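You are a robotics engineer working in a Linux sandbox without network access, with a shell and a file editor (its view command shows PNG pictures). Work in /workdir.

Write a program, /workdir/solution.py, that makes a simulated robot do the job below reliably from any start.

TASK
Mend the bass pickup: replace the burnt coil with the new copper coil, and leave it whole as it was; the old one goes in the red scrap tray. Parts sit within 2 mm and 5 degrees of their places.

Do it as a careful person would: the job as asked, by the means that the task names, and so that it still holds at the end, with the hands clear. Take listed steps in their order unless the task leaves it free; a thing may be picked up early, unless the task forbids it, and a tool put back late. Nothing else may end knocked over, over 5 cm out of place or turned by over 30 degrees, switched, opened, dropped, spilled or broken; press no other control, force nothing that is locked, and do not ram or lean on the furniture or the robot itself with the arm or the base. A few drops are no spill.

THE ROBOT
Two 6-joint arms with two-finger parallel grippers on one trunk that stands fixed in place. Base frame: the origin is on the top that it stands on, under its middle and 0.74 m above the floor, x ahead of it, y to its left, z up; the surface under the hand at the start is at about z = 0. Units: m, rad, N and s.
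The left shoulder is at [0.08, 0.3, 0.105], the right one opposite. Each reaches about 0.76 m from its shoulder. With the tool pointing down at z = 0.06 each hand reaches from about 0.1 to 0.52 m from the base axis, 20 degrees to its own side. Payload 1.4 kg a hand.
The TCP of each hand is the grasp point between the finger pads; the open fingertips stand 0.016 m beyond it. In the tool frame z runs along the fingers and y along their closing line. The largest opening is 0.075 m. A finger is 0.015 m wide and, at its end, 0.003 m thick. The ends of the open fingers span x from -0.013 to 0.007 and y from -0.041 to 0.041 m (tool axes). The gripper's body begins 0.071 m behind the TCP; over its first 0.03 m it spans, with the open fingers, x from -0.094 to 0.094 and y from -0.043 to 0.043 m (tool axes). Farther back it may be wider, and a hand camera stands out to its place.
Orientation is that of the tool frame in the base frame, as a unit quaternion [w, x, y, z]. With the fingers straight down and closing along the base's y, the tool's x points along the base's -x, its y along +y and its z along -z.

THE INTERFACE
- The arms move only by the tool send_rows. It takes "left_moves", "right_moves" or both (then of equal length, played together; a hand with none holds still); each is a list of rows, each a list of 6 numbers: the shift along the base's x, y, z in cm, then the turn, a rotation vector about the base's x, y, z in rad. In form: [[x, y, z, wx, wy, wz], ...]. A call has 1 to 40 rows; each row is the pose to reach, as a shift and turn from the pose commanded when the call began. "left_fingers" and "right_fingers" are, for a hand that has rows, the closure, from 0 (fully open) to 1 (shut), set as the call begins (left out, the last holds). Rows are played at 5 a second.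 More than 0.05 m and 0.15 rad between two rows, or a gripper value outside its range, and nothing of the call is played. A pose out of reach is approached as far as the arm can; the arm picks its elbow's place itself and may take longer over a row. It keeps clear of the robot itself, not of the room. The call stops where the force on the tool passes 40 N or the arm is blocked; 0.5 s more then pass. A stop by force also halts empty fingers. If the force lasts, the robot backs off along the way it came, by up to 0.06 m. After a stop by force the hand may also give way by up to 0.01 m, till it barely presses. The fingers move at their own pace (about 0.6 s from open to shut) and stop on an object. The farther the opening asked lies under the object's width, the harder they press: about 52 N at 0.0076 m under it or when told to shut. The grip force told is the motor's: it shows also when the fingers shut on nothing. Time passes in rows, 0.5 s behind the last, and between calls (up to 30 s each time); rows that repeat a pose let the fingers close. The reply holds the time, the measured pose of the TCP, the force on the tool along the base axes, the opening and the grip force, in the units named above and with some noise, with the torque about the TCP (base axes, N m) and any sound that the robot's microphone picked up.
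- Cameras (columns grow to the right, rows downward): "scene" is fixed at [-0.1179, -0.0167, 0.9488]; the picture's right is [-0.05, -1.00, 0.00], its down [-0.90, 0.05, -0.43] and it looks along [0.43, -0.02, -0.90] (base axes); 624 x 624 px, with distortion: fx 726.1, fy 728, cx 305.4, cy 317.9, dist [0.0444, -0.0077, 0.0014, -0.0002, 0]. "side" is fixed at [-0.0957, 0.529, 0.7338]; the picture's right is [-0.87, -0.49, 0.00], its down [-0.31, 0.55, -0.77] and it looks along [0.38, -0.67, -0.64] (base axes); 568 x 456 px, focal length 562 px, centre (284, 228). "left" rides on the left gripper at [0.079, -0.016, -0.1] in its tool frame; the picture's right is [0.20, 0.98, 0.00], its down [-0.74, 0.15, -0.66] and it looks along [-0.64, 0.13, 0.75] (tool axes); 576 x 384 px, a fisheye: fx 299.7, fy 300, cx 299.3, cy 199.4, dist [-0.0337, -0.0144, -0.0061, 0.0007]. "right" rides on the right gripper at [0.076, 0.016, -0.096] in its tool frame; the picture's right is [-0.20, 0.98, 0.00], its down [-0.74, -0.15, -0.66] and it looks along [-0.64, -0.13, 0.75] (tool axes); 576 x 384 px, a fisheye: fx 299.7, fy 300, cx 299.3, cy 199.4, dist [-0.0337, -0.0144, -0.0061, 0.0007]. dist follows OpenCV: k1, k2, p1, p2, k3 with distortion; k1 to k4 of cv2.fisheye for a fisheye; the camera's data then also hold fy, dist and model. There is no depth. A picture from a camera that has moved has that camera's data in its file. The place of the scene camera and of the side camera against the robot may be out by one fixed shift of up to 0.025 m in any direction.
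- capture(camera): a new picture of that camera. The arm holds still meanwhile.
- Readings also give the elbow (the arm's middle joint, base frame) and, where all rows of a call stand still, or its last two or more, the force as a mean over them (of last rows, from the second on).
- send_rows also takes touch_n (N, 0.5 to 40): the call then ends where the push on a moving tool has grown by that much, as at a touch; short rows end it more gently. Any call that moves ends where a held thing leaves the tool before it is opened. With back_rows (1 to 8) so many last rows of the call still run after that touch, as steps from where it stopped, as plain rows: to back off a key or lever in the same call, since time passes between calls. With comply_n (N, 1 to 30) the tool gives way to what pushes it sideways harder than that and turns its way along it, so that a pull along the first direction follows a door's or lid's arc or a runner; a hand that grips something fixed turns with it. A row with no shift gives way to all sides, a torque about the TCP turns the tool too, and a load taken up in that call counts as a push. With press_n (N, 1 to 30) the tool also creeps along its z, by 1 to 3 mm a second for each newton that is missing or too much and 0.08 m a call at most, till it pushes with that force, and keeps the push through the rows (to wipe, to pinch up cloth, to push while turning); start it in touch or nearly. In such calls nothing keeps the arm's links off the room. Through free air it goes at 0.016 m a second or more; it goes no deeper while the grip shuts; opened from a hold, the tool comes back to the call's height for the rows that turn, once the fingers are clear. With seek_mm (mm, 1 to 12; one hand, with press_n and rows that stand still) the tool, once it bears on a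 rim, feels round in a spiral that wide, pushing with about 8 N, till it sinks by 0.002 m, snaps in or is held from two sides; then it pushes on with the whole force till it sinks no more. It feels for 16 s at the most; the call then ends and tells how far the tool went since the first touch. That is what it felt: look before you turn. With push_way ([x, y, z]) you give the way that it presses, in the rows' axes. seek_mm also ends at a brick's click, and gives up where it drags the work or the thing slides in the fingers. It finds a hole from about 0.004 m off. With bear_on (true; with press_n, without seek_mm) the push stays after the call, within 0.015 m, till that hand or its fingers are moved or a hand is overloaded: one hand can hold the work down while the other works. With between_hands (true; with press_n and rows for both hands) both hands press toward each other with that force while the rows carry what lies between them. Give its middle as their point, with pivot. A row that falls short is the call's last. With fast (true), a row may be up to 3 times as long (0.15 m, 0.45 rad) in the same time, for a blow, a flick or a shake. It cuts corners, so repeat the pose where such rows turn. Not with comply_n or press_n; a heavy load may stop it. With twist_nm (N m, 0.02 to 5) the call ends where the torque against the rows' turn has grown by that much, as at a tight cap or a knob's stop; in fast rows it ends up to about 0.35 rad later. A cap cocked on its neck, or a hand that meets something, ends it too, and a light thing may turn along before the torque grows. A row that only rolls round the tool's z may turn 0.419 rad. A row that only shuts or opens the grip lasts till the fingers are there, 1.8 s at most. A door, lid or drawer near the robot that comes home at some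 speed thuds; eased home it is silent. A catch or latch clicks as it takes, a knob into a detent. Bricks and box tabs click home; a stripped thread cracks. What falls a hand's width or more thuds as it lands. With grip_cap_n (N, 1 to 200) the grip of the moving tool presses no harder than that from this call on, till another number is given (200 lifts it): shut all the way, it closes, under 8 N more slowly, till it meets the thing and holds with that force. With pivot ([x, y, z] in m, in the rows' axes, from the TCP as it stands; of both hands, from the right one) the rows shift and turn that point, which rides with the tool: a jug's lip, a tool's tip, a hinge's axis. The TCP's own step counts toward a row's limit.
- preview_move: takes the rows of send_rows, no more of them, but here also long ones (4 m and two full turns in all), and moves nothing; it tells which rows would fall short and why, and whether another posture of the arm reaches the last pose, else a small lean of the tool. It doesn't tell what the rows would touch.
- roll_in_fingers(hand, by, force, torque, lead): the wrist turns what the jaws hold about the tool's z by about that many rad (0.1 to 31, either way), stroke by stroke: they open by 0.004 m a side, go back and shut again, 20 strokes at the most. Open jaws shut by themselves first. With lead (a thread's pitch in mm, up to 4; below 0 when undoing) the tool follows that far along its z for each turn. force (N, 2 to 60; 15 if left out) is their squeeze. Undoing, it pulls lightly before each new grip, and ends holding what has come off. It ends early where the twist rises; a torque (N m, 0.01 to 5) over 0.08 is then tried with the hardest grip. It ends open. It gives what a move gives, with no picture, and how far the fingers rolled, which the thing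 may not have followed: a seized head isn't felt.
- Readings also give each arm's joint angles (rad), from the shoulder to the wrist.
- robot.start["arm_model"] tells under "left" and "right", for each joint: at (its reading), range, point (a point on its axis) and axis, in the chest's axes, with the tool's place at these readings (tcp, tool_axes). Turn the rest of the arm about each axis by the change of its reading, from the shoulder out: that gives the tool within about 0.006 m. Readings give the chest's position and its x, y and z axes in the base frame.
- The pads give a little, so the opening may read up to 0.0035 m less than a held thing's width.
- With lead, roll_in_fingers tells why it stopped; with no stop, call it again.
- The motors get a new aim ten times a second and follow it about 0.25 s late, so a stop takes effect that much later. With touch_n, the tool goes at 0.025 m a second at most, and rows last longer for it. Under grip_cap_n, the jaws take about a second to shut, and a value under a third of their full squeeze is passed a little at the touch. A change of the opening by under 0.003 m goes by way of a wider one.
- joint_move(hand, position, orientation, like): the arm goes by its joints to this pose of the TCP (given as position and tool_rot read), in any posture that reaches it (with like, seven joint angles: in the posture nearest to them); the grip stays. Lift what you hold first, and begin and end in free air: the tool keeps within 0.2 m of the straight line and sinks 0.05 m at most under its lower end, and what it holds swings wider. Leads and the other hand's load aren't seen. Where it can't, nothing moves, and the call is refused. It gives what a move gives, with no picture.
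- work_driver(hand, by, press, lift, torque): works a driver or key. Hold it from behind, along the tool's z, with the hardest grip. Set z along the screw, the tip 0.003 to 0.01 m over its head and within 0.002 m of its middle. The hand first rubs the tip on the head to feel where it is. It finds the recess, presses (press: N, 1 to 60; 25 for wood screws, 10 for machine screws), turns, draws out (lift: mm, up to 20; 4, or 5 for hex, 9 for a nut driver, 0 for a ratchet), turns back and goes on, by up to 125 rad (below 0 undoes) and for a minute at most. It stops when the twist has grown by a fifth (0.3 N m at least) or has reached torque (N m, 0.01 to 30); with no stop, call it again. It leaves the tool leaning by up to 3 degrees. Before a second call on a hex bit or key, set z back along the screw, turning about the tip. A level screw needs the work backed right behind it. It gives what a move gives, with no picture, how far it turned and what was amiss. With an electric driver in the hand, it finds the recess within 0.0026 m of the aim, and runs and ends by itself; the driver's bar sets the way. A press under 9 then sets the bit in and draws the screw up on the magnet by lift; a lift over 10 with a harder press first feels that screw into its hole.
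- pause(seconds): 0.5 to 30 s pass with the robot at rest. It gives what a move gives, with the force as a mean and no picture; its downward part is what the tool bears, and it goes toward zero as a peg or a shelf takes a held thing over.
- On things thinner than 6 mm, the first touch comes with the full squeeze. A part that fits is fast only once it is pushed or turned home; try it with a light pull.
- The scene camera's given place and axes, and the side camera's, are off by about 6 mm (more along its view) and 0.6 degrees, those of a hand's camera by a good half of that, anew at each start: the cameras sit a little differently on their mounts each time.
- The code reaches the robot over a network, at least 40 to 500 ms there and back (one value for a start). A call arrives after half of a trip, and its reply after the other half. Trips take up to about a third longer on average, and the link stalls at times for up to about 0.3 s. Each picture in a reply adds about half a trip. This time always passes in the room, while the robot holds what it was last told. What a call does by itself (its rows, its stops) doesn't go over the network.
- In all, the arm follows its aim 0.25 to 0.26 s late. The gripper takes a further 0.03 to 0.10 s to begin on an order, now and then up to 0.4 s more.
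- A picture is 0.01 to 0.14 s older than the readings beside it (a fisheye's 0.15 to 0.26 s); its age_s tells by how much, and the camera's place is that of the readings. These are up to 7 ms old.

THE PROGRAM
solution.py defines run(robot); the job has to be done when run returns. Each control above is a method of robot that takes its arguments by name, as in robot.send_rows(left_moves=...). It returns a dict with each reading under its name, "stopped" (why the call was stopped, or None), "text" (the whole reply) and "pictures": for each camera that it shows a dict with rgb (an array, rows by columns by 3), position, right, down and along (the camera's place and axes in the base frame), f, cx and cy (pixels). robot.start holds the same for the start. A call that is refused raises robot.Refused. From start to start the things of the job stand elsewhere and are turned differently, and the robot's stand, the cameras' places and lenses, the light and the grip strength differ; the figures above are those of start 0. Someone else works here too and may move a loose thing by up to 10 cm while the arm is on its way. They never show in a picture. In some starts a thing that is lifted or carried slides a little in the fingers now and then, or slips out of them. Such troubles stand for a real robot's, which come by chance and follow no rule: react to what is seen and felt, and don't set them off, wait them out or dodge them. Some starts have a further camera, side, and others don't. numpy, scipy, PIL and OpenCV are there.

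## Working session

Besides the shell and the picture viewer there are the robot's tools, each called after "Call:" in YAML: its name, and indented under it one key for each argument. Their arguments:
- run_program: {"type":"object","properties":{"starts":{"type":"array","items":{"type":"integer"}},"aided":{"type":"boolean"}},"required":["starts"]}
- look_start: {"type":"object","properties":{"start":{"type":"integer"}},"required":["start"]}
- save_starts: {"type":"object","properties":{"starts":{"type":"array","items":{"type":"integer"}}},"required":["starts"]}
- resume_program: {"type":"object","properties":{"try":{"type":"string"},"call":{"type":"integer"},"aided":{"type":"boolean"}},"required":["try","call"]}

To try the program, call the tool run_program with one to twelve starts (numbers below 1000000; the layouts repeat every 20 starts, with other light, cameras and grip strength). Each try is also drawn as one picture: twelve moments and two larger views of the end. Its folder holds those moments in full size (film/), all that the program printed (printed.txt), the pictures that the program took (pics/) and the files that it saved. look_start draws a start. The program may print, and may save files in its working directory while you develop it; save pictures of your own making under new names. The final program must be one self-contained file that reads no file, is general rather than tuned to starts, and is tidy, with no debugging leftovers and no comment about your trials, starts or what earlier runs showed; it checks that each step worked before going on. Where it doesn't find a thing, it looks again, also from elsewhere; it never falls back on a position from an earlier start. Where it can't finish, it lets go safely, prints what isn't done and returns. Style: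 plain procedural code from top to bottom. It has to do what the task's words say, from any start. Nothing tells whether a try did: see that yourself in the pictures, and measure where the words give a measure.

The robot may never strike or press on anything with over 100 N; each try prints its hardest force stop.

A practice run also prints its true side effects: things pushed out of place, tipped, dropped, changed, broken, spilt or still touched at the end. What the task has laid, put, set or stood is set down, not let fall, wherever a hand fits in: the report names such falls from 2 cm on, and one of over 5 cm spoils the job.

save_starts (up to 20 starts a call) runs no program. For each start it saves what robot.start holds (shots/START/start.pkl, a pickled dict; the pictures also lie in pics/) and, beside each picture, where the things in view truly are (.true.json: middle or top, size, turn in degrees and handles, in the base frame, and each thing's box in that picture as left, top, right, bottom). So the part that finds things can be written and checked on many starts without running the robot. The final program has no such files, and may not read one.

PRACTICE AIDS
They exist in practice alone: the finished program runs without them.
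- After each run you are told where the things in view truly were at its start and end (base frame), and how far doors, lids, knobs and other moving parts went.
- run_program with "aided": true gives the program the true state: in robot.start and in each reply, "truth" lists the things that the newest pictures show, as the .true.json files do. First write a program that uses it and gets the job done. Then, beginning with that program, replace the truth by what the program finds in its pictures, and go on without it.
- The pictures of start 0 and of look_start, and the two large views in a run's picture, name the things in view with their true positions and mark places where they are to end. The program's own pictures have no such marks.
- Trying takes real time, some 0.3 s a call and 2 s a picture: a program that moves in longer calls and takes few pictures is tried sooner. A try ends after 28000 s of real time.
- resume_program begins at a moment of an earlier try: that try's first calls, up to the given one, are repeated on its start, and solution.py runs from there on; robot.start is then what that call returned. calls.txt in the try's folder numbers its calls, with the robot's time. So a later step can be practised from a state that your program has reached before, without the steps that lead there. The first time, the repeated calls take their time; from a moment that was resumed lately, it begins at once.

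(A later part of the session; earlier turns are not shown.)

View /tmp/m0.png

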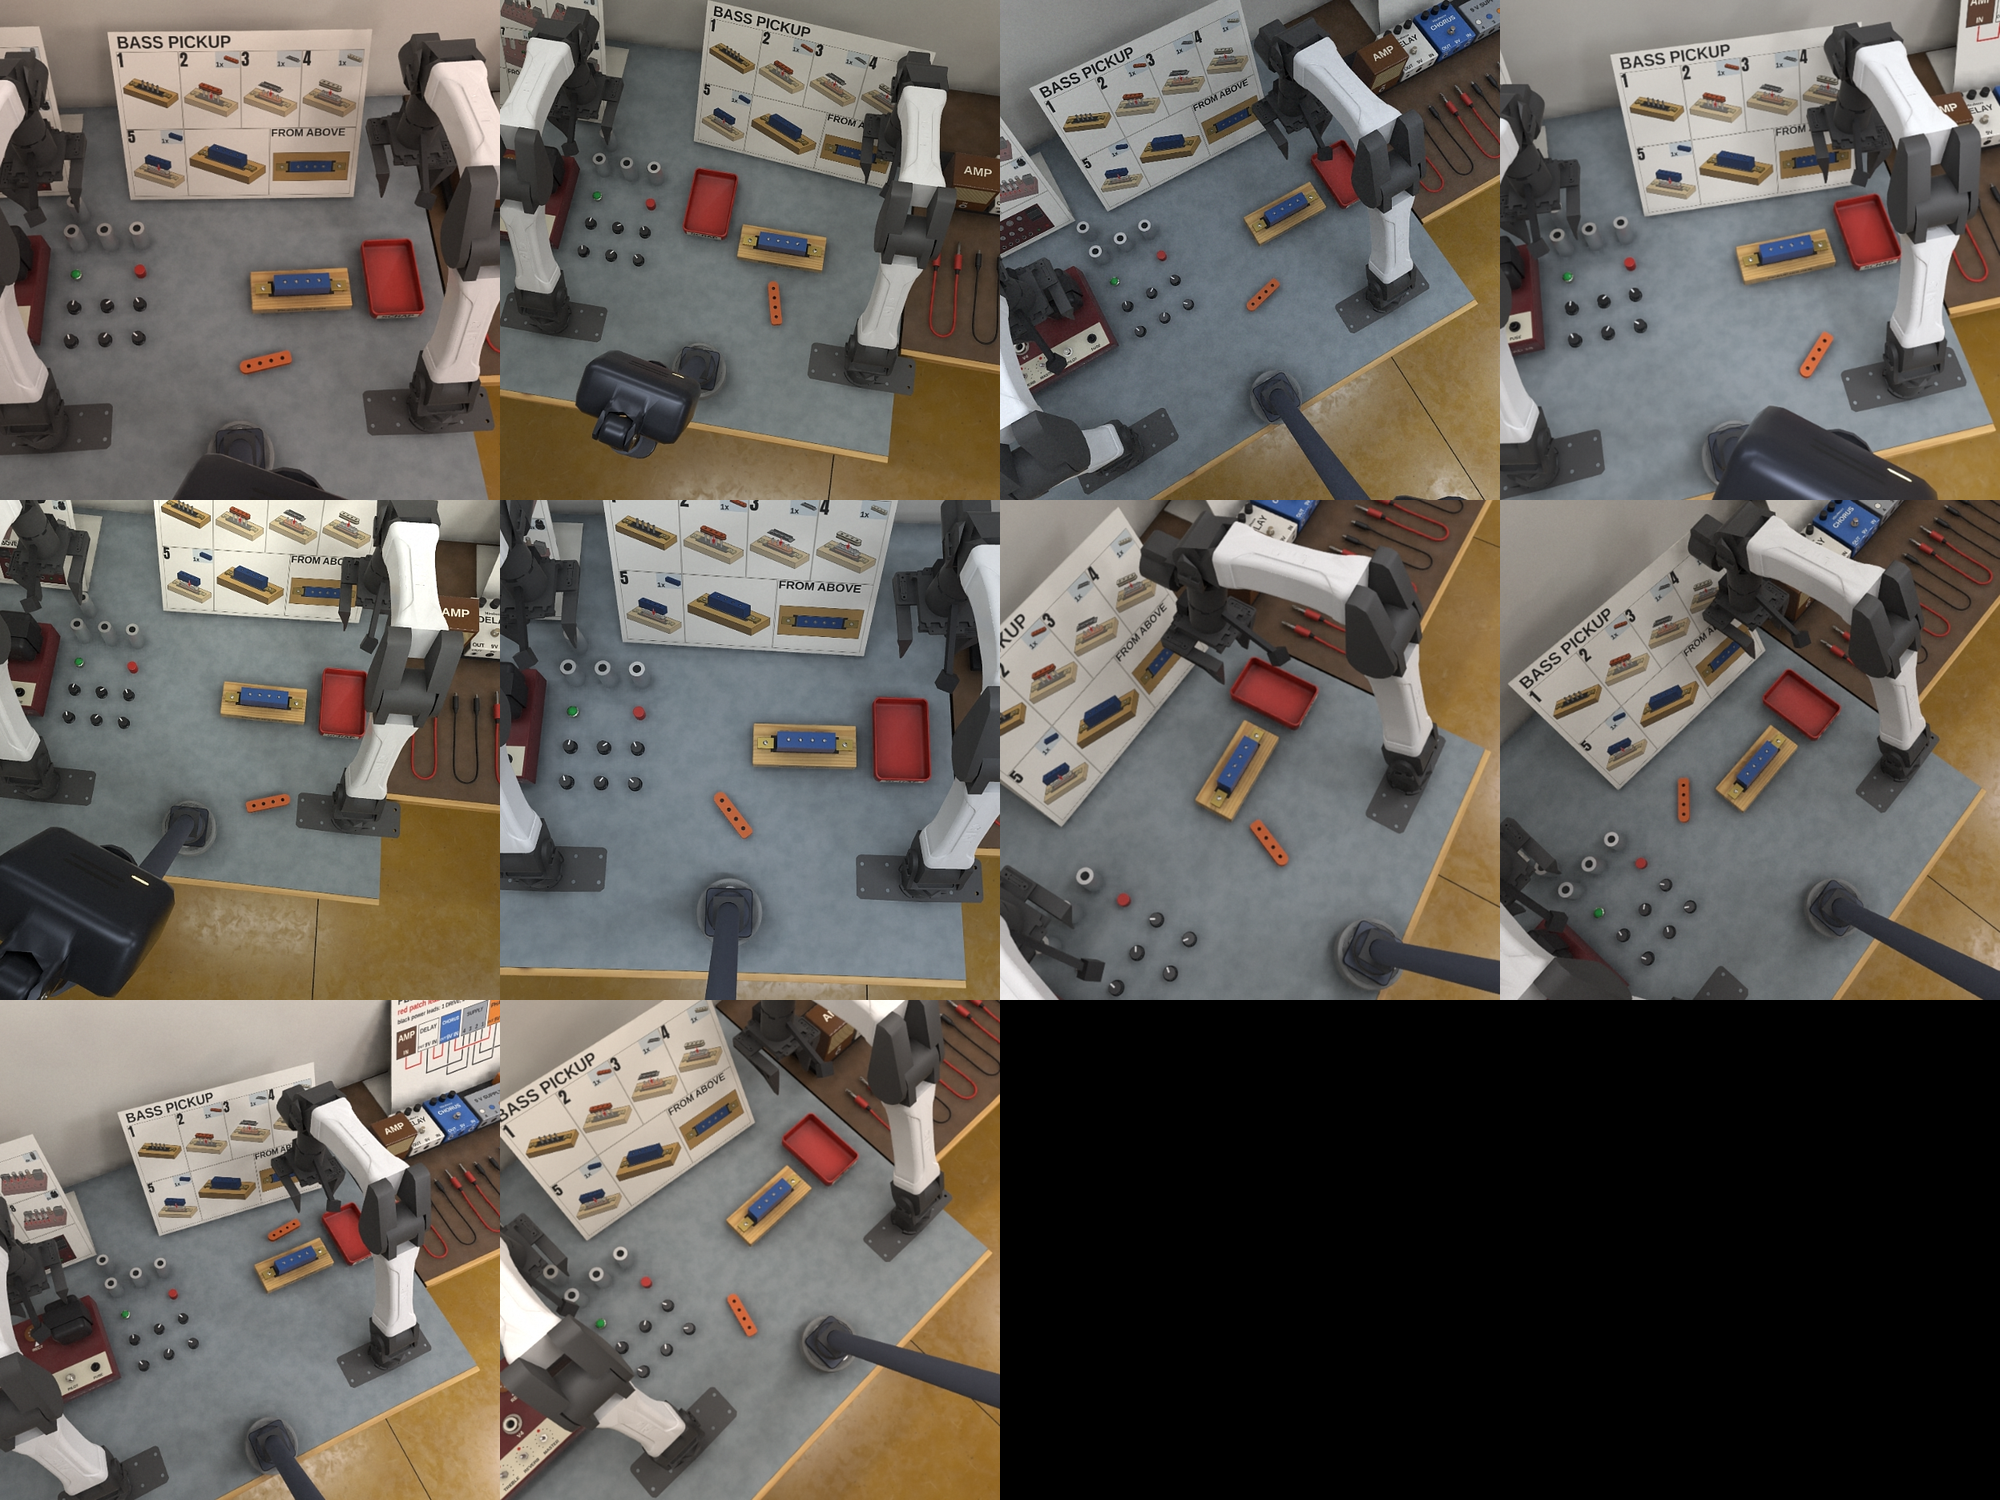

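View /tmp/m1.png

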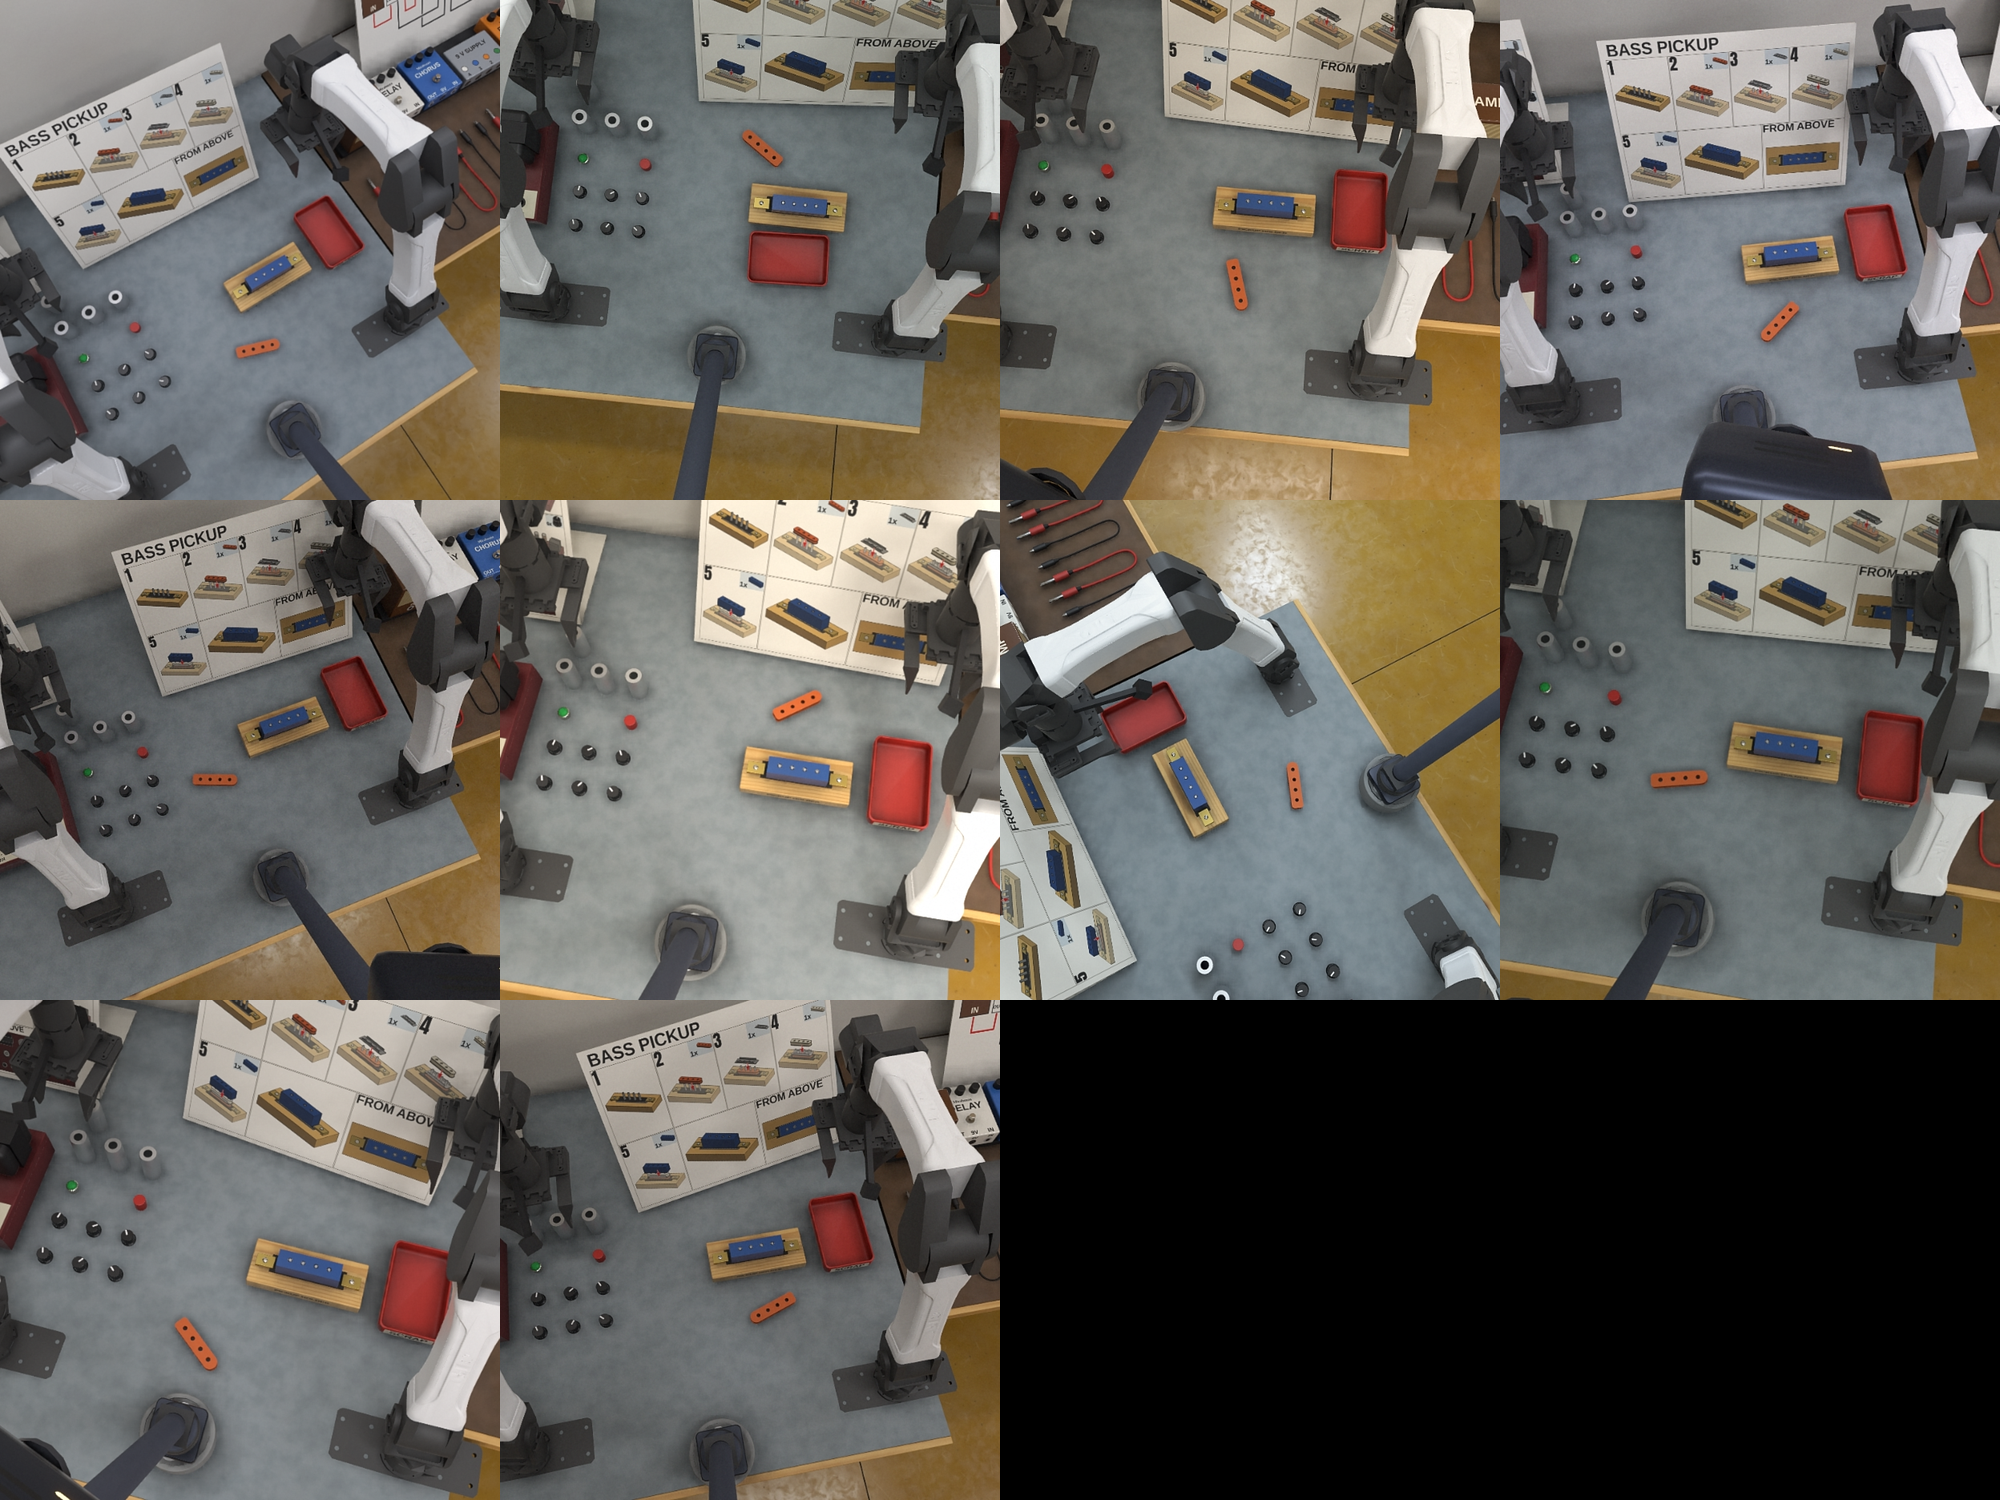

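```bash
cd /workdir; python -c "
import json,glob
for i in range(20):
    t={}
    for f in glob.glob(f'shots/{i}/pics/*.true.json'):
        for th in json.load(open(f))['things']:
            t[th['name']]=th
    print(i,' | '.join(f\"{n[:6]} {t[n]['centre']} {t[n]['yaw']}\" for n in t if any(k in n for k in ('copper','cover','tray'))), [n for n in t if not any(k in n for k in ('copper','cover','tray','valve','knob','jewel','fuse','scrap'))])
    if i<3: print([(n,t[n]['size']) for n in t])
"
```

```text
0 copper [0.146, -0.047, 0.006] 101.0 | blue p [0.269, -0.115, 0.039] -90.0 | red sc [0.284, -0.275, 0.013] 0.0 ['white taped coil', 'red patch plug']
[('copper coil', [0.086, 0.021, 0.011]), ('white taped coil', [0.086, 0.018, 0.013]), ('blue pickup cover', [0.093, 0.026, 0.027]), ('scrap', [0.134, 0.084]), ('valve shield', [0.027, 0.027, 0.06]), ('green pilot jewel', [0.019, 0.018, 0.017]), ('red scrap tray', [0.14, 0.09, 0.026]), ('pointer knob', [0.023, 0.022, 0.016]), ('red fuse cap', [0.019, 0.018, 0.02]), ('red patch plug', [0.014, 0.014, 0.07])]
1 copper [0.157, -0.118, 0.006] 14.0 | blue p [0.269, -0.115, 0.039] -90.0 ['white taped coil', 'red patch plug']
[('copper coil', [0.086, 0.021, 0.011]), ('white taped coil', [0.086, 0.018, 0.013]), ('blue pickup cover', [0.093, 0.026, 0.027]), ('scrap', [0.134, 0.084]), ('valve shield', [0.027, 0.027, 0.06]), ('green pilot jewel', [0.019, 0.018, 0.017]), ('pointer knob', [0.023, 0.022, 0.016]), ('red fuse cap', [0.019, 0.018, 0.02]), ('red patch plug', [0.014, 0.014, 0.07])]
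2 copper [0.188, -0.082, 0.006] 104.0 | blue p [0.319, -0.215, 0.039] -90.0 | red sc [0.334, -0.375, 0.013] 0.0 ['white taped coil', 'amplifier chassis', 'red patch plug']
[('copper coil', [0.086, 0.021, 0.011]), ('white taped coil', [0.086, 0.018, 0.013]), ('blue pickup cover', [0.093, 0.026, 0.027]), ('scrap', [0.134, 0.084]), ('amplifier chassis', [0.35, 0.18, 0.126]), ('red scrap tray', [0.14, 0.09, 0.026]), ('pointer knob', [0.023, 0.022, 0.016]), ('green pilot jewel', [0.019, 0.018, 0.017]), ('valve shield', [0.027, 0.027, 0.06]), ('red patch plug', [0.014, 0.014, 0.07])]
3 copper [0.129, -0.169, 0.006] 133.0 | blue p [0.319, -0.165, 0.039] -90.0 | red sc [0.334, -0.325, 0.013] 0.0 ['white taped coil']
4 copper [0.066, -0.143, 0.006] -72.0 | blue p [0.269, -0.115, 0.039] -90.0 | red sc [0.284, -0.275, 0.013] 0.0 ['red patch plug']
5 copper [0.152, 0.0, 0.006] 39.0 | blue p [0.269, -0.115, 0.039] -90.0 | red sc [0.284, -0.275, 0.013] 0.0 ['red patch plug']
6 copper [0.211, -0.08, 0.006] 156.0 | blue p [0.319, -0.165, 0.039] -90.0 | red sc [0.334, -0.325, 0.013] 0.0 ['white taped coil']
7 copper [0.339, 0.024, 0.006] 132.0 | blue p [0.269, -0.115, 0.039] -90.0 | red sc [0.284, -0.275, 0.013] 0.0 ['white taped coil', 'red patch plug', 'pickup leaflet']
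8 copper [0.411, -0.236, 0.006] 97.0 | blue p [0.319, -0.215, 0.039] -90.0 | red sc [0.334, -0.375, 0.013] 0.0 ['white taped coil', 'amplifier chassis', 'pickup leaflet', 'amplifier leaflet']
9 copper [0.15, 0.074, 0.006] -14.0 | blue p [0.269, -0.115, 0.039] -90.0 | red sc [0.284, -0.275, 0.013] 0.0 ['red patch plug']
10 copper [0.158, -0.023, 0.006] -109.0 | blue p [0.269, -0.115, 0.039] -90.0 | red sc [0.284, -0.275, 0.013] 0.0 ['white taped coil', 'red patch plug']
11 copper [0.372, -0.041, 0.006] 55.0 | blue p [0.269, -0.115, 0.039] -90.0 ['white taped coil', 'red patch plug']
12 copper [0.188, -0.081, 0.006] -163.0 | blue p [0.319, -0.115, 0.039] -90.0 | red sc [0.334, -0.275, 0.013] 0.0 ['white taped coil', 'red patch plug']
13 copper [0.156, -0.081, 0.006] 130.0 | blue p [0.269, -0.115, 0.039] -90.0 | red sc [0.284, -0.275, 0.013] 0.0 ['red patch plug']
14 copper [0.217, 0.049, 0.006] -112.0 | blue p [0.269, -0.115, 0.039] -90.0 | red sc [0.284, -0.275, 0.013] 0.0 ['red patch plug', 'pickup leaflet']
15 copper [0.394, -0.101, 0.006] -54.0 | blue p [0.269, -0.115, 0.039] -90.0 | red sc [0.284, -0.275, 0.013] 0.0 ['white taped coil', 'red patch plug']
16 copper [0.148, -0.08, 0.006] -112.0 | blue p [0.319, -0.165, 0.039] -90.0 | red sc [0.334, -0.325, 0.013] 0.0 ['white taped coil', 'amplifier chassis', 'red patch plug']
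17 copper [0.204, 0.038, 0.006] -77.0 | blue p [0.269, -0.115, 0.039] -90.0 | red sc [0.284, -0.275, 0.013] 0.0 ['white taped coil', 'red patch plug']
18 copper [0.127, 0.014, 0.006] -128.0 | blue p [0.269, -0.115, 0.039] -90.0 | red sc [0.284, -0.275, 0.013] 0.0 ['white taped coil', 'red patch plug']
19 copper [0.217, -0.125, 0.006] 109.0 | blue p [0.319, -0.115, 0.039] -90.0 | red sc [0.334, -0.275, 0.013] 0.0 ['white taped coil', 'red patch plug']
```

```bash
mkdir -p /workdir/dev; cd /workdir; cat > dev/base0.py <<'EOF'
import os, pickle, json, time
import numpy as np, cv2
from scipy.spatial.transform import Rotation as Rot

S = {}
LOG = []

def keep(r, tag=''):
    S['r'] = r
    LOG.append({k: v for k, v in r.items() if k != 'text'} | {'tag': tag})
    return r

def pose(hand='right'):
    r = S['r']
    q = r[hand + '_tool_rot']
    return np.array(r[hand + '_position'], float), Rot.from_quat([q[1], q[2], q[3], q[0]]).as_matrix()

def down(yaw_deg):
    """tool pointing down with its x axis at this heading"""
    a = np.radians(yaw_deg)
    x = np.array([np.cos(a), np.sin(a), 0]); z = np.array([0, 0, -1.])
    return np.column_stack([x, np.cross(z, x), z])

def shift(robot, d, w=(0, 0, 0), hand='right', step=0.03, wstep=0.12, hold=1, fingers=None, tag='', **kw):
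    d = np.array(d, float); w = np.array(w, float)
    n = max(1, int(np.ceil(max(np.linalg.norm(d) / step, np.linalg.norm(w) / wstep))))
    rows = [list(map(float, np.r_[d * 100 * k / n, w * k / n])) for k in range(1, n + 1)]
    rows += [rows[-1]] * hold
    a = {hand + '_moves': rows}
    if fingers is not None: a[hand + '_fingers'] = fingers
    r = keep(robot.send_rows(**a, **kw), tag)
    p, R = pose(hand)
    print(f"{tag} t={r['time']:.1f} d={np.round(d*1000,1)} w={np.round(np.degrees(w),1)} -> p={np.round(p*1000,1)} rv={np.round(np.degrees(Rot.from_matrix(R@down(-90).T).as_rotvec()),1)} F={r[hand+'_wrist_force']} gap={r[hand+'_finger_gap']} gf={r[hand+'_grasp_force']} stop={r['stopped']}")
    return r

def goto(robot, p, R, hand='right', n=1, **kw):
    for i in range(n):
        p0, R0 = pose(hand)
        r = shift(robot, np.array(p) - p0, Rot.from_matrix(R @ R0.T).as_rotvec(), hand, **kw)
    return r

def snap(robot, cam, tag=''):
    r = robot.capture(camera=cam)
    old = S['r']
    keep(r, 'snap:' + tag)
    if 'right_position' not in r: S['r'] = old
    return r['pictures'][cam]

def save():
    pickle.dump(LOG, open('log.pkl', 'wb'))
EOF
cat > dev/e1.py <<'EOF'
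def run(robot):
    keep(robot.start)
    print(os.getcwd(), os.path.exists('/workdir/dev'))
    print(robot.start.get('truth'))
    c = np.array([0.269, -0.115, 0.0])
    goto(robot, [0.33, -0.25, 0.17], down(200))
    print(S['r']['text']); print(S['r'].keys(), S['r']['pictures'].keys())
    goto(robot, c + [0, 0, 0.15], down(270), n=3)
    snap(robot, 'right'); print(S['r']['text']); print(LOG[-1].keys())
    goto(robot, c + [0, 0, 0.10], down(270), n=2)
    snap(robot, 'right')
    goto(robot, c + [0, 0, 0.075], down(270), n=2)
    snap(robot, 'right'); snap(robot, 'scene'); snap(robot, 'side')
    goto(robot, c + [0, 0, 0.10], down(270), n=1)
    goto(robot, c + [0, 0, 0.08], down(180), n=2)
    snap(robot, 'right')
    save()
EOF
cat dev/base0.py dev/e1.py > solution.py
```

```text
(no output)
```

Call:
run_program:
  starts: [0]
  aided: true

```text
start 0: the program ran to its end; ended at 18 s after 17 calls; force stops 0; side effects: none; picture: runs/002_start0/film.png
truly, at the start (base frame, m): copper coil middle [0.146, -0.047, 0.006], turned 101.0 degrees; white taped coil middle [0.269, -0.115, 0.044], turned -90.0 degrees; blue pickup cover middle [0.269, -0.115, 0.039], turned -90.0 degrees; scrap top [0.284, -0.275, 0.004], turned 0.0 degrees; valve shield middle [0.379, 0.275, 0.03], turned -90.0 degrees; valve shield middle [0.439, 0.275, 0.03], turned -90.0 degrees; valve shield middle [0.379, 0.219, 0.03], turned -90.0 degrees; green pilot jewel middle [0.319, 0.275, 0.009], turned -90.0 degrees; valve shield middle [0.379, 0.163, 0.03], turned -90.0 degrees; red scrap tray middle [0.284, -0.275, 0.013], turned 0.0 degrees; pointer knob middle [0.259, 0.275, 0.008], turned -100.0 degrees; red fuse cap middle [0.319, 0.163, 0.01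], turned -90.0 degrees; pointer knob middle [0.259, 0.219, 0.008], turned -145.0 degrees; red patch plug middle [0.31, -0.422, 0.007], turned -90.0 degrees; pointer knob middle [0.259, 0.163, 0.008], turned -60.0 degrees; pointer knob middle [0.199, 0.275, 0.008], turned -70.0 degrees
truly, at the end (base frame, m): copper coil middle [0.146, -0.047, 0.006], turned 101.0 degrees; blue pickup cover middle [0.269, -0.115, 0.039], turned -90.0 degrees; scrap top [0.284, -0.275, 0.004], turned 0.0 degrees; valve shield middle [0.379, 0.275, 0.03], turned -90.0 degrees; valve shield middle [0.439, 0.275, 0.03], turned -90.0 degrees; valve shield middle [0.379, 0.219, 0.03], turned -90.0 degrees; green pilot jewel middle [0.319, 0.275, 0.009], turned -90.0 degrees; valve shield middle [0.379, 0.163, 0.03], turned -90.0 degrees; pointer knob middle [0.259, 0.275, 0.008], turned -100.0 degrees; red scrap tray middle [0.284, -0.275, 0.013], turned 0.0 degrees; red fuse cap middle [0.319, 0.163, 0.01], turned -90.0 degrees; pointer knob middle [0.259, 0.219, 0.008], turned -145.0 degrees; pointer knob middle [0.259, 0.163, 0.008], turned -60.0 degrees; pointer knob middle [0.199, 0.275, 0.008], turned -70.0 degrees; amplifier chassis middle [0.284, 0.5, 0.063], turned -90.0 degrees; pointer knob middle [0.199, 0.219, 0.008], turned -125.0 degrees
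ce', 'right_wrist_torque', 'right_finger_gap', 'right_grasp_force', 'right_joint angles', 'right_elbow', "right joints allow a turn about the tool's z of", 'chest position', 'chest axes', 'truth', 'pictures']) dict_keys([])
 t=4.7 d=[-68.6 131.9 -19.3] w=[-1.1 -0.1 71. ] -> p=[ 260.6 -117.9  153. ] rv=[-0.5  0.2 -0.3] F=[0.9, 1.3, 1.6] gap=0.075 gf=0.1 stop=None
 t=5.7 d=[ 8.4  2.9 -3. ] w=[ 0.5 -0.2  0.3] -> p=[ 264.9 -116.3  151.9] rv=[ 0.  -0.3  0.8] F=[-1.9, -0.9, -0.4] gap=0.075 gf=0.1 stop=None
 t=6.7 d=[ 4.1  1.3 -1.9] w=[ 0.   0.3 -0.8] -> p=[ 267.4 -116.6  146.6] rv=[-0.6  0.5  0.4] F=[-2.4, -1.7, -2.3] gap=0.075 gf=0.0 stop=None
time: 6.7
left_position: [0.3974, 0.2932, 0.113]
left_tool_rot: [-0.005, -0.004, 1.0, -0.008]
left_wrist_force: [0.2, 0.9, -0.2]
left_wrist_torque: [-0.05, -0.03, 0.01]
left_finger_gap: 0.075
left_grasp_force: 0.1
left_joint angles: [0.01, 0.438, 0.0, 1.337, 1.377, 1.553, 0.019]
left_elbow: [0.1918, 0.299, 0.3438]
right_position: [0.2674, -0.1166, 0.1466]
right_tool_rot: [0.007, 0.71, -0.705, 0.001]
right_wrist_force: [-2.4, -1.7, -2.3]
right_wrist_torque: [0.0, 0.06, -0.03]
right_finger_gap: 0.075
right_grasp_force: 0.0
right_joint angles: [0.834, 0.152, 0.0, 1.58, 1.426, 1.574, -0.744]
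right_elbow: [0.0999, -0.2561, 0.3659]
right joints allow a turn about the tool's z of: [2.967, -1.222]
chest position: [0.0002, -0.0001, 0.1048]
chest axes: [[1.0, 0.0, 0.0], [0.0, 1.0, 0.0], [0.0, 0.0, 1.0]]
dict_keys(['stopped', 'taken', 'truth', 'pictures', 'tag'])
 t=8.2 d=[  1.6   1.6 -46.6] w=[ 0.6 -0.5 -0.4] -> p=[ 272.2 -112.1  103.8] rv=[ 0.5 -0.6  0.1] F=[0.0, 2.1, 2.0] gap=0.075 gf=0.0 stop=None
 t=9.2 d=[-3.2 -2.9 -3.8] w=[-0.5  0.6 -0.1] -> p=[ 271.1 -113.7  100.1] rv=[ 0.2 -0.4 -0. ] F=[-0.5, 1.7, 1.1] gap=0.075 gf=0.0 stop=None
 t=10.4 d=[ -2.1  -1.3 -25.1] w=[-0.2  0.4 -0. ] -> p=[ 269.8 -116.1   77.7] rv=[ 0.1 -0.2 -0.2] F=[-0.3, 2.0, 1.6] gap=0.075 gf=0.1 stop=None
 t=11.5 d=[-0.8  1.1 -2.7] w=[-0.1  0.2  0.2] -> p=[ 270.4 -114.6   76.3] rv=[ 0.5 -0.5 -0.2] F=[0.2, 0.5, 1.4] gap=0.075 gf=0.1 stop=None
 t=13.1 d=[-1.4 -0.4 23.7] w=[-0.5  0.5  0.2] -> p=[ 267.6 -116.9   89.6] rv=[-0.7  0.4  0.2] F=[-2.4, -2.7, -2.4] gap=0.075 gf=0.1 stop=None
 t=16.8 d=[ 1.4  1.9 -9.6] w=[  0.3  -0.9 -90.2] -> p=[ 268.9 -115.7   78.3] rv=[ -1.7   0.3 -88.4] F=[4.4, 3.4, 0.8] gap=0.075 gf=0.0 stop=None
 t=17.8 d=[0.1 0.7 1.7] w=[ 0.9 -1.3 -1.6] -> p=[ 269.1 -113.9   81. ] rv=[  0.2  -0.  -90.2] F=[3.3, 3.1, 1.6] gap=0.075 gf=0.1 stop=None
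```

```bash
cd /workdir; ls -R runs/002_start0 | head -60; head -c 1500 runs/002_start0/printed.txt; cat runs/002_start0/calls.txt | cut -c1-200
```

```text
runs/002_start0:
calls.txt
film
film.png
log.pkl
pics
printed.txt
solution.py

runs/002_start0/film:
00_0s.png
01_0s.png
02_6s.png
03_6s.png
04_11s.png
05_11s.png
06_12s.png
07_12s.png
08_18s.png
09_18s.png
10_18s.png
11_18s.png

runs/002_start0/pics:
000_left.json
000_left.png
000_right.json
000_right.png
000_scene.json
000_scene.png
000_side.json
000_side.png
006_right.json
006_right.png
009_right.json
009_right.png
013_right.json
013_right.png
014_scene.json
014_scene.png
015_side.json
015_side.png
020_right.json
020_right.png
/workdir/runs/002_start0 True
[{'name': 'copper coil', 'centre': [0.146, -0.047, 0.006], 'size': [0.086, 0.021, 0.011], 'yaw': 101.0, 'tilt': 0, 'foot_top_z': [0.0, 0.011]}, {'name': 'white taped coil', 'centre': [0.269, -0.115, 0.044], 'size': [0.086, 0.018, 0.013], 'yaw': -90.0, 'tilt': 0, 'foot_top_z': [0.037, 0.05]}, {'name': 'blue pickup cover', 'centre': [0.269, -0.115, 0.039], 'size': [0.093, 0.026, 0.027], 'yaw': -90.0, 'tilt': 0, 'foot_top_z': [0.025, 0.053]}, {'name': 'scrap', 'top': [0.284, -0.275, 0.004], 'size': [0.134, 0.084], 'yaw': 0.0}, {'name': 'valve shield', 'centre': [0.379, 0.275, 0.03], 'size': [0.027, 0.027, 0.06], 'yaw': -90.0, 'tilt': 0, 'foot_top_z': [0.0, 0.06]}, {'name': 'valve shield', 'centre': [0.439, 0.275, 0.03], 'size': [0.027, 0.027, 0.06], 'yaw': -90.0, 'tilt': 0, 'foot_top_z': [0.0, 0.06]}, {'name': 'valve shield', 'centre': [0.379, 0.219, 0.03], 'size': [0.027, 0.027, 0.06], 'yaw': -90.0, 'tilt': 0, 'foot_top_z': [0.0, 0.06]}, {'name': 'green pilot jewel', 'centre': [0.319, 0.275, 0.009], 'size': [0.019, 0.018, 0.017], 'yaw': -90.0, 'tilt': 0, 'foot_top_z':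 [0.0, 0.017]}, {'name': 'valve shield', 'centre': [0.379, 0.163, 0.03], 'size': [0.027, 0.027, 0.06], 'yaw': -90.0, 'tilt': 0, 'foot_top_z': [0.0, 0.06]}, {'name': 'red scrap tray', 'centre': [0.284, -0.275, 0.013], 'size': [0.14, 0.09, 0.026], 'yaw': 0.0, 'tilt': 0, 'foot_top_z': [0.0, 0.026]}, {'name': 'pointer knob', 'centre': [0.259, 0.275, 0.008], 'size': [0.023, 0.022, 0.016], '1 1.6 s send_rows
2 4.7 s send_rows
3 5.7 s send_rows
4 6.7 s send_rows
5 6.9 s capture
6 8.2 s send_rows
7 9.2 s send_rows
8 9.3 s capture
9 10.4 s send_rows
10 11.5 s send_rows
11 11.6 s capture
12 11.8 s capture
13 12.0 s capture
14 13.1 s send_rows
15 16.8 s send_rows
16 17.8 s send_rows
17 17.9 s capture
```

```bash
cd /workdir; cat > dev/mont.py <<'EOF'
import sys
from PIL import Image
# usage: mont.py out cols scale [crop=x0,y0,x1,y1] files...
out, cols, sc = sys.argv[1], int(sys.argv[2]), float(sys.argv[3])
fs = sys.argv[4:]; crop=None
if fs[0].startswith('crop='):
    crop=tuple(map(int,fs[0][5:].split(','))); fs=fs[1:]
ims=[Image.open(f).convert('RGB') for f in fs]
if crop: ims=[i.crop(crop) for i in ims]
ims=[i.resize((int(i.width*sc),int(i.height*sc)),Image.BICUBIC) for i in ims]
w=max(i.width for i in ims); h=max(i.height for i in ims)
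W=Image.new('RGB',(w*cols,h*((len(ims)+cols-1)//cols)))
for k,i in enumerate(ims): W.paste(i,((k%cols)*w,(k//cols)*h))
W.save(out)
EOF
python dev/mont.py /tmp/a.png 2 1.7 runs/002_start0/pics/0{06,09,13,20}_right.png
```

```text
(no output)
```

View /tmp/a.png

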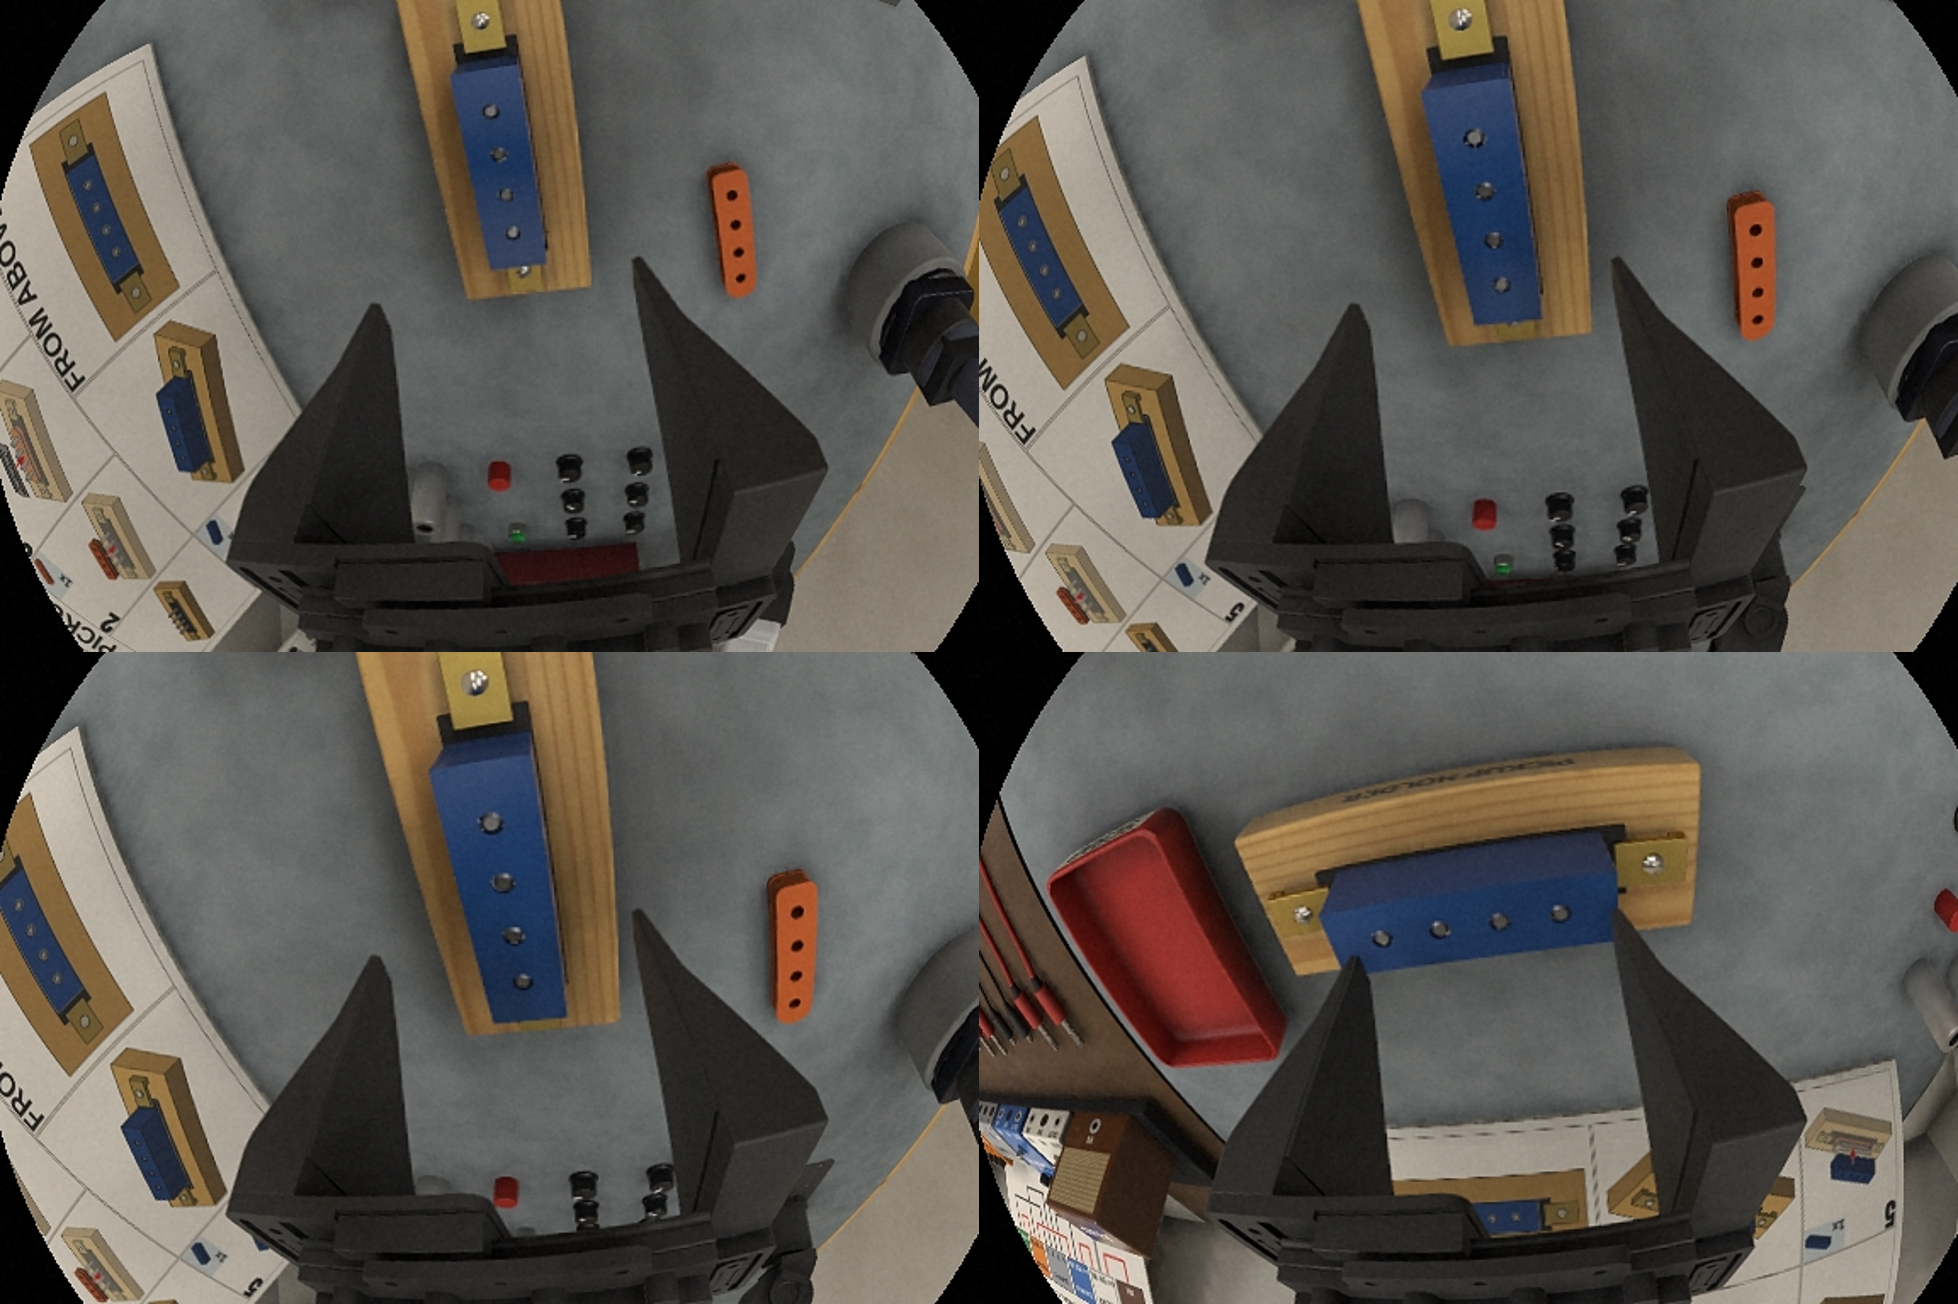

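```bash
cd /workdir; cat > dev/e2.py <<'EOF'
def tr(names=('coil','cover','plate','spacer','shield ')):
    for t in LOG[-1].get('truth', []):
        if not any(k in t['name'] for k in ('valve','knob','jewel','fuse','plug','scrap','ampl')): print('   ', t)

def run(robot):
    keep(robot.start)
    c = np.array([0.269, -0.115, 0.0])
    goto(robot, [0.33, -0.25, 0.17], down(200))
    goto(robot, c + [0, 0, 0.10], down(270), n=2)
    goto(robot, c + [0, 0, 0.05], down(270), n=2, fingers=0.35)
    snap(robot, 'right')
    shift(robot, [0,0,0], fingers=1.0, hold=5, grip_cap_n=20)
    snap(robot, 'right')
    shift(robot, [0,0,0.06], step=0.005)
    snap(robot, 'right'); tr()
    goto(robot, c + [0.09, 0, 0.11], down(270))
    goto(robot, c + [0.09, 0, 0.04], down(270))
    shift(robot, [0,0,-0.03], step=0.004, touch_n=5)
    print(S['r']['text'])
    shift(robot, [0,0,0], fingers=0.35, hold=3)
    shift(robot, [0,0,0.08])
    goto(robot, c + [0, 0, 0.10], down(270), n=2)
    snap(robot, 'right'); tr()
    goto(robot, c + [0, 0, 0.08], down(180), n=2, fingers=0.0)
    snap(robot, 'right'); tr()
    goto(robot, c + [0, 0, 0.08], down(270), n=2, fingers=0.4)
    goto(robot, c + [0, 0, 0.06], down(270), n=2)
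    snap(robot, 'right')
    shift(robot, [0,0,0], fingers=1.0, hold=5, grip_cap_n=20)
    snap(robot, 'right')
    shift(robot, [0,0,0.05], step=0.005)
    snap(robot, 'right'); tr()
    save()
EOF
cat dev/base0.py dev/e2.py > solution.py
```

```text
(no output)
```

Call:
run_program:
  starts: [0]
  aided: true

```text
start 0: the program ran to its end; ended at 45 s after 30 calls; force stops 0; side effects: pk high is still touched; picture: runs/003_start0/film.png
truly, at the start (base frame, m): copper coil middle [0.146, -0.047, 0.006], turned 101.0 degrees; white taped coil middle [0.269, -0.115, 0.044], turned -90.0 degrees; blue pickup cover middle [0.269, -0.115, 0.039], turned -90.0 degrees; scrap top [0.284, -0.275, 0.004], turned 0.0 degrees; valve shield middle [0.379, 0.275, 0.03], turned -90.0 degrees; valve shield middle [0.439, 0.275, 0.03], turned -90.0 degrees; valve shield middle [0.379, 0.219, 0.03], turned -90.0 degrees; green pilot jewel middle [0.319, 0.275, 0.009], turned -90.0 degrees; valve shield middle [0.379, 0.163, 0.03], turned -90.0 degrees; red scrap tray middle [0.284, -0.275, 0.013], turned 0.0 degrees; pointer knob middle [0.259, 0.275, 0.008], turned -100.0 degrees; red fuse cap middle [0.319, 0.163, 0.01], turned -90.0 degrees; pointer knob middle [0.259, 0.219, 0.008], turned -145.0 degrees; red patch plug middle [0.31, -0.422, 0.007], turned -90.0 degrees; pointer knob middle [0.259, 0.163, 0.008], turned -60.0 degrees; pointer knob middle [0.199, 0.275, 0.008], turned -70.0 degrees
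truly, at the end (base frame, m): copper coil middle [0.146, -0.047, 0.006], turned 101.0 degrees; steel screen middle [0.269, -0.115, 0.04], turned -89.0 degrees; white taped coil middle [0.269, -0.115, 0.079], turned -89.0 degrees; blue pickup cover middle [0.361, -0.112, 0.014], turned -87.0 degrees; burnt coil middle [0.269, -0.115, 0.031], turned -89.0 degrees; scrap top [0.284, -0.275, 0.004], turned 0.0 degrees; valve shield middle [0.379, 0.275, 0.03], turned -90.0 degrees; valve shield middle [0.439, 0.275, 0.03], turned -90.0 degrees; valve shield middle [0.379, 0.219, 0.03], turned -90.0 degrees; green pilot jewel middle [0.319, 0.275, 0.009], turned -90.0 degrees; valve shield middle [0.379, 0.163, 0.03], turned -90.0 degrees; pointer knob middle [0.259, 0.275, 0.008], turned -100.0 degrees; red fuse cap middle [0.319, 0.163, 0.01], turned -90.0 degrees; pointer knob middle [0.259, 0.219, 0.008], turned -145.0 degrees; red scrap tray middle [0.284, -0.275, 0.013], turned 0.0 degrees; pointer knob middle [0.259, 0.163, 0.008], turned -60.0 degrees
5, 2.0, 1.4] gap=0.075 gf=0.0 stop=None
 t=30.8 d=[ 4.5 -3.6 -4.5] w=[ 1.1 -0.2 -1.1] -> p=[ 269.7 -116.7   77.6] rv=[ -0.6  -0.6 -90.7] F=[2.4, 2.0, 1.2] gap=0.075 gf=0.0 stop=None
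    {'name': 'copper coil', 'centre': [0.146, -0.047, 0.006], 'size': [0.086, 0.021, 0.011], 'yaw': 101.0, 'tilt': 0, 'foot_top_z': [0.0, 0.011]}
    {'name': 'steel screen', 'centre': [0.269, -0.115, 0.04], 'size': [0.086, 0.021, 0.007], 'yaw': -89.0, 'tilt': 0, 'foot_top_z': [0.036, 0.043]}
    {'name': 'white taped coil', 'centre': [0.269, -0.115, 0.044], 'size': [0.086, 0.018, 0.013], 'yaw': -89.0, 'tilt': 0, 'foot_top_z': [0.037, 0.05]}
    {'name': 'blue pickup cover', 'centre': [0.361, -0.112, 0.014], 'size': [0.093, 0.026, 0.027], 'yaw': -87.0, 'tilt': 0, 'foot_top_z': [0.0, 0.027]}
    {'name': 'burnt coil', 'centre': [0.269, -0.115, 0.031], 'size': [0.086, 0.021, 0.011], 'yaw': -89.0, 'tilt': 0, 'foot_top_z': [0.025, 0.036]}
 t=34.7 d=[-0.7  1.7  2.4] w=[ 0.6  0.6 90.7] -> p=[ 274.6 -115.9   78.9] rv=[ 0.1  0.2 -2.4] F=[3.1, 1.5, 1.6] gap=0.0446 gf=0.0 stop=None
 t=35.7 d=[-5.6  0.9  1.1] w=[-0.1 -0.2  2.4] -> p=[ 267.7 -115.3   78.5] rv=[-0.2  0.5  0.5] F=[3.7, 2.4, -0.2] gap=0.0446 gf=0.1 stop=None
 t=36.8 d=[  1.3   0.3 -18.5] w=[ 0.2 -0.5 -0.5] -> p=[ 265.9 -117.    62.9] rv=[-0.   0.3  0.4] F=[1.6, 2.1, 1.3] gap=0.0446 gf=0.2 stop=None
 t=37.8 d=[ 3.1  2.  -2.9] w=[-0.  -0.3 -0.4] -> p=[ 268.8 -114.6   62.2] rv=[ 0.6 -0.3  0.4] F=[0.5, 0.1, 1.0] gap=0.0446 gf=0.1 stop=None
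 t=41.5 d=[0. 0. 0.] w=[0. 0. 0.] -> p=[ 268.1 -114.4   62.1] rv=[ 0.7 -0.1  0.4] F=[0.4, 1.0, 1.8] gap=0.0175 gf=18.4 stop=None
 t=44.5 d=[ 0.  0. 50.] w=[0. 0. 0.] -> p=[ 268.5 -114.    98. ] rv=[-0.1  0.6  0.4] F=[1.2, -0.4, -3.8] gap=0.0173 gf=18.2 stop=None
    {'name': 'copper coil', 'centre': [0.146, -0.047, 0.006], 'size': [0.086, 0.021, 0.011], 'yaw': 101.0, 'tilt': 0, 'foot_top_z': [0.0, 0.011]}
    {'name': 'steel screen', 'centre': [0.269, -0.115, 0.04], 'size': [0.086, 0.021, 0.007], 'yaw': -89.0, 'tilt': 0, 'foot_top_z': [0.036, 0.043]}
    {'name': 'white taped coil', 'centre': [0.269, -0.115, 0.079], 'size': [0.086, 0.018, 0.013], 'yaw': -89.0, 'tilt': 1, 'foot_top_z': [0.072, 0.086]}
    {'name': 'blue pickup cover', 'centre': [0.361, -0.112, 0.014], 'size': [0.093, 0.026, 0.027], 'yaw': -87.0, 'tilt': 0, 'foot_top_z': [0.0, 0.027]}
    {'name': 'burnt coil', 'centre': [0.269, -0.115, 0.031], 'size': [0.086, 0.021, 0.011], 'yaw': -89.0, 'tilt': 0, 'foot_top_z': [0.025, 0.036]}
```

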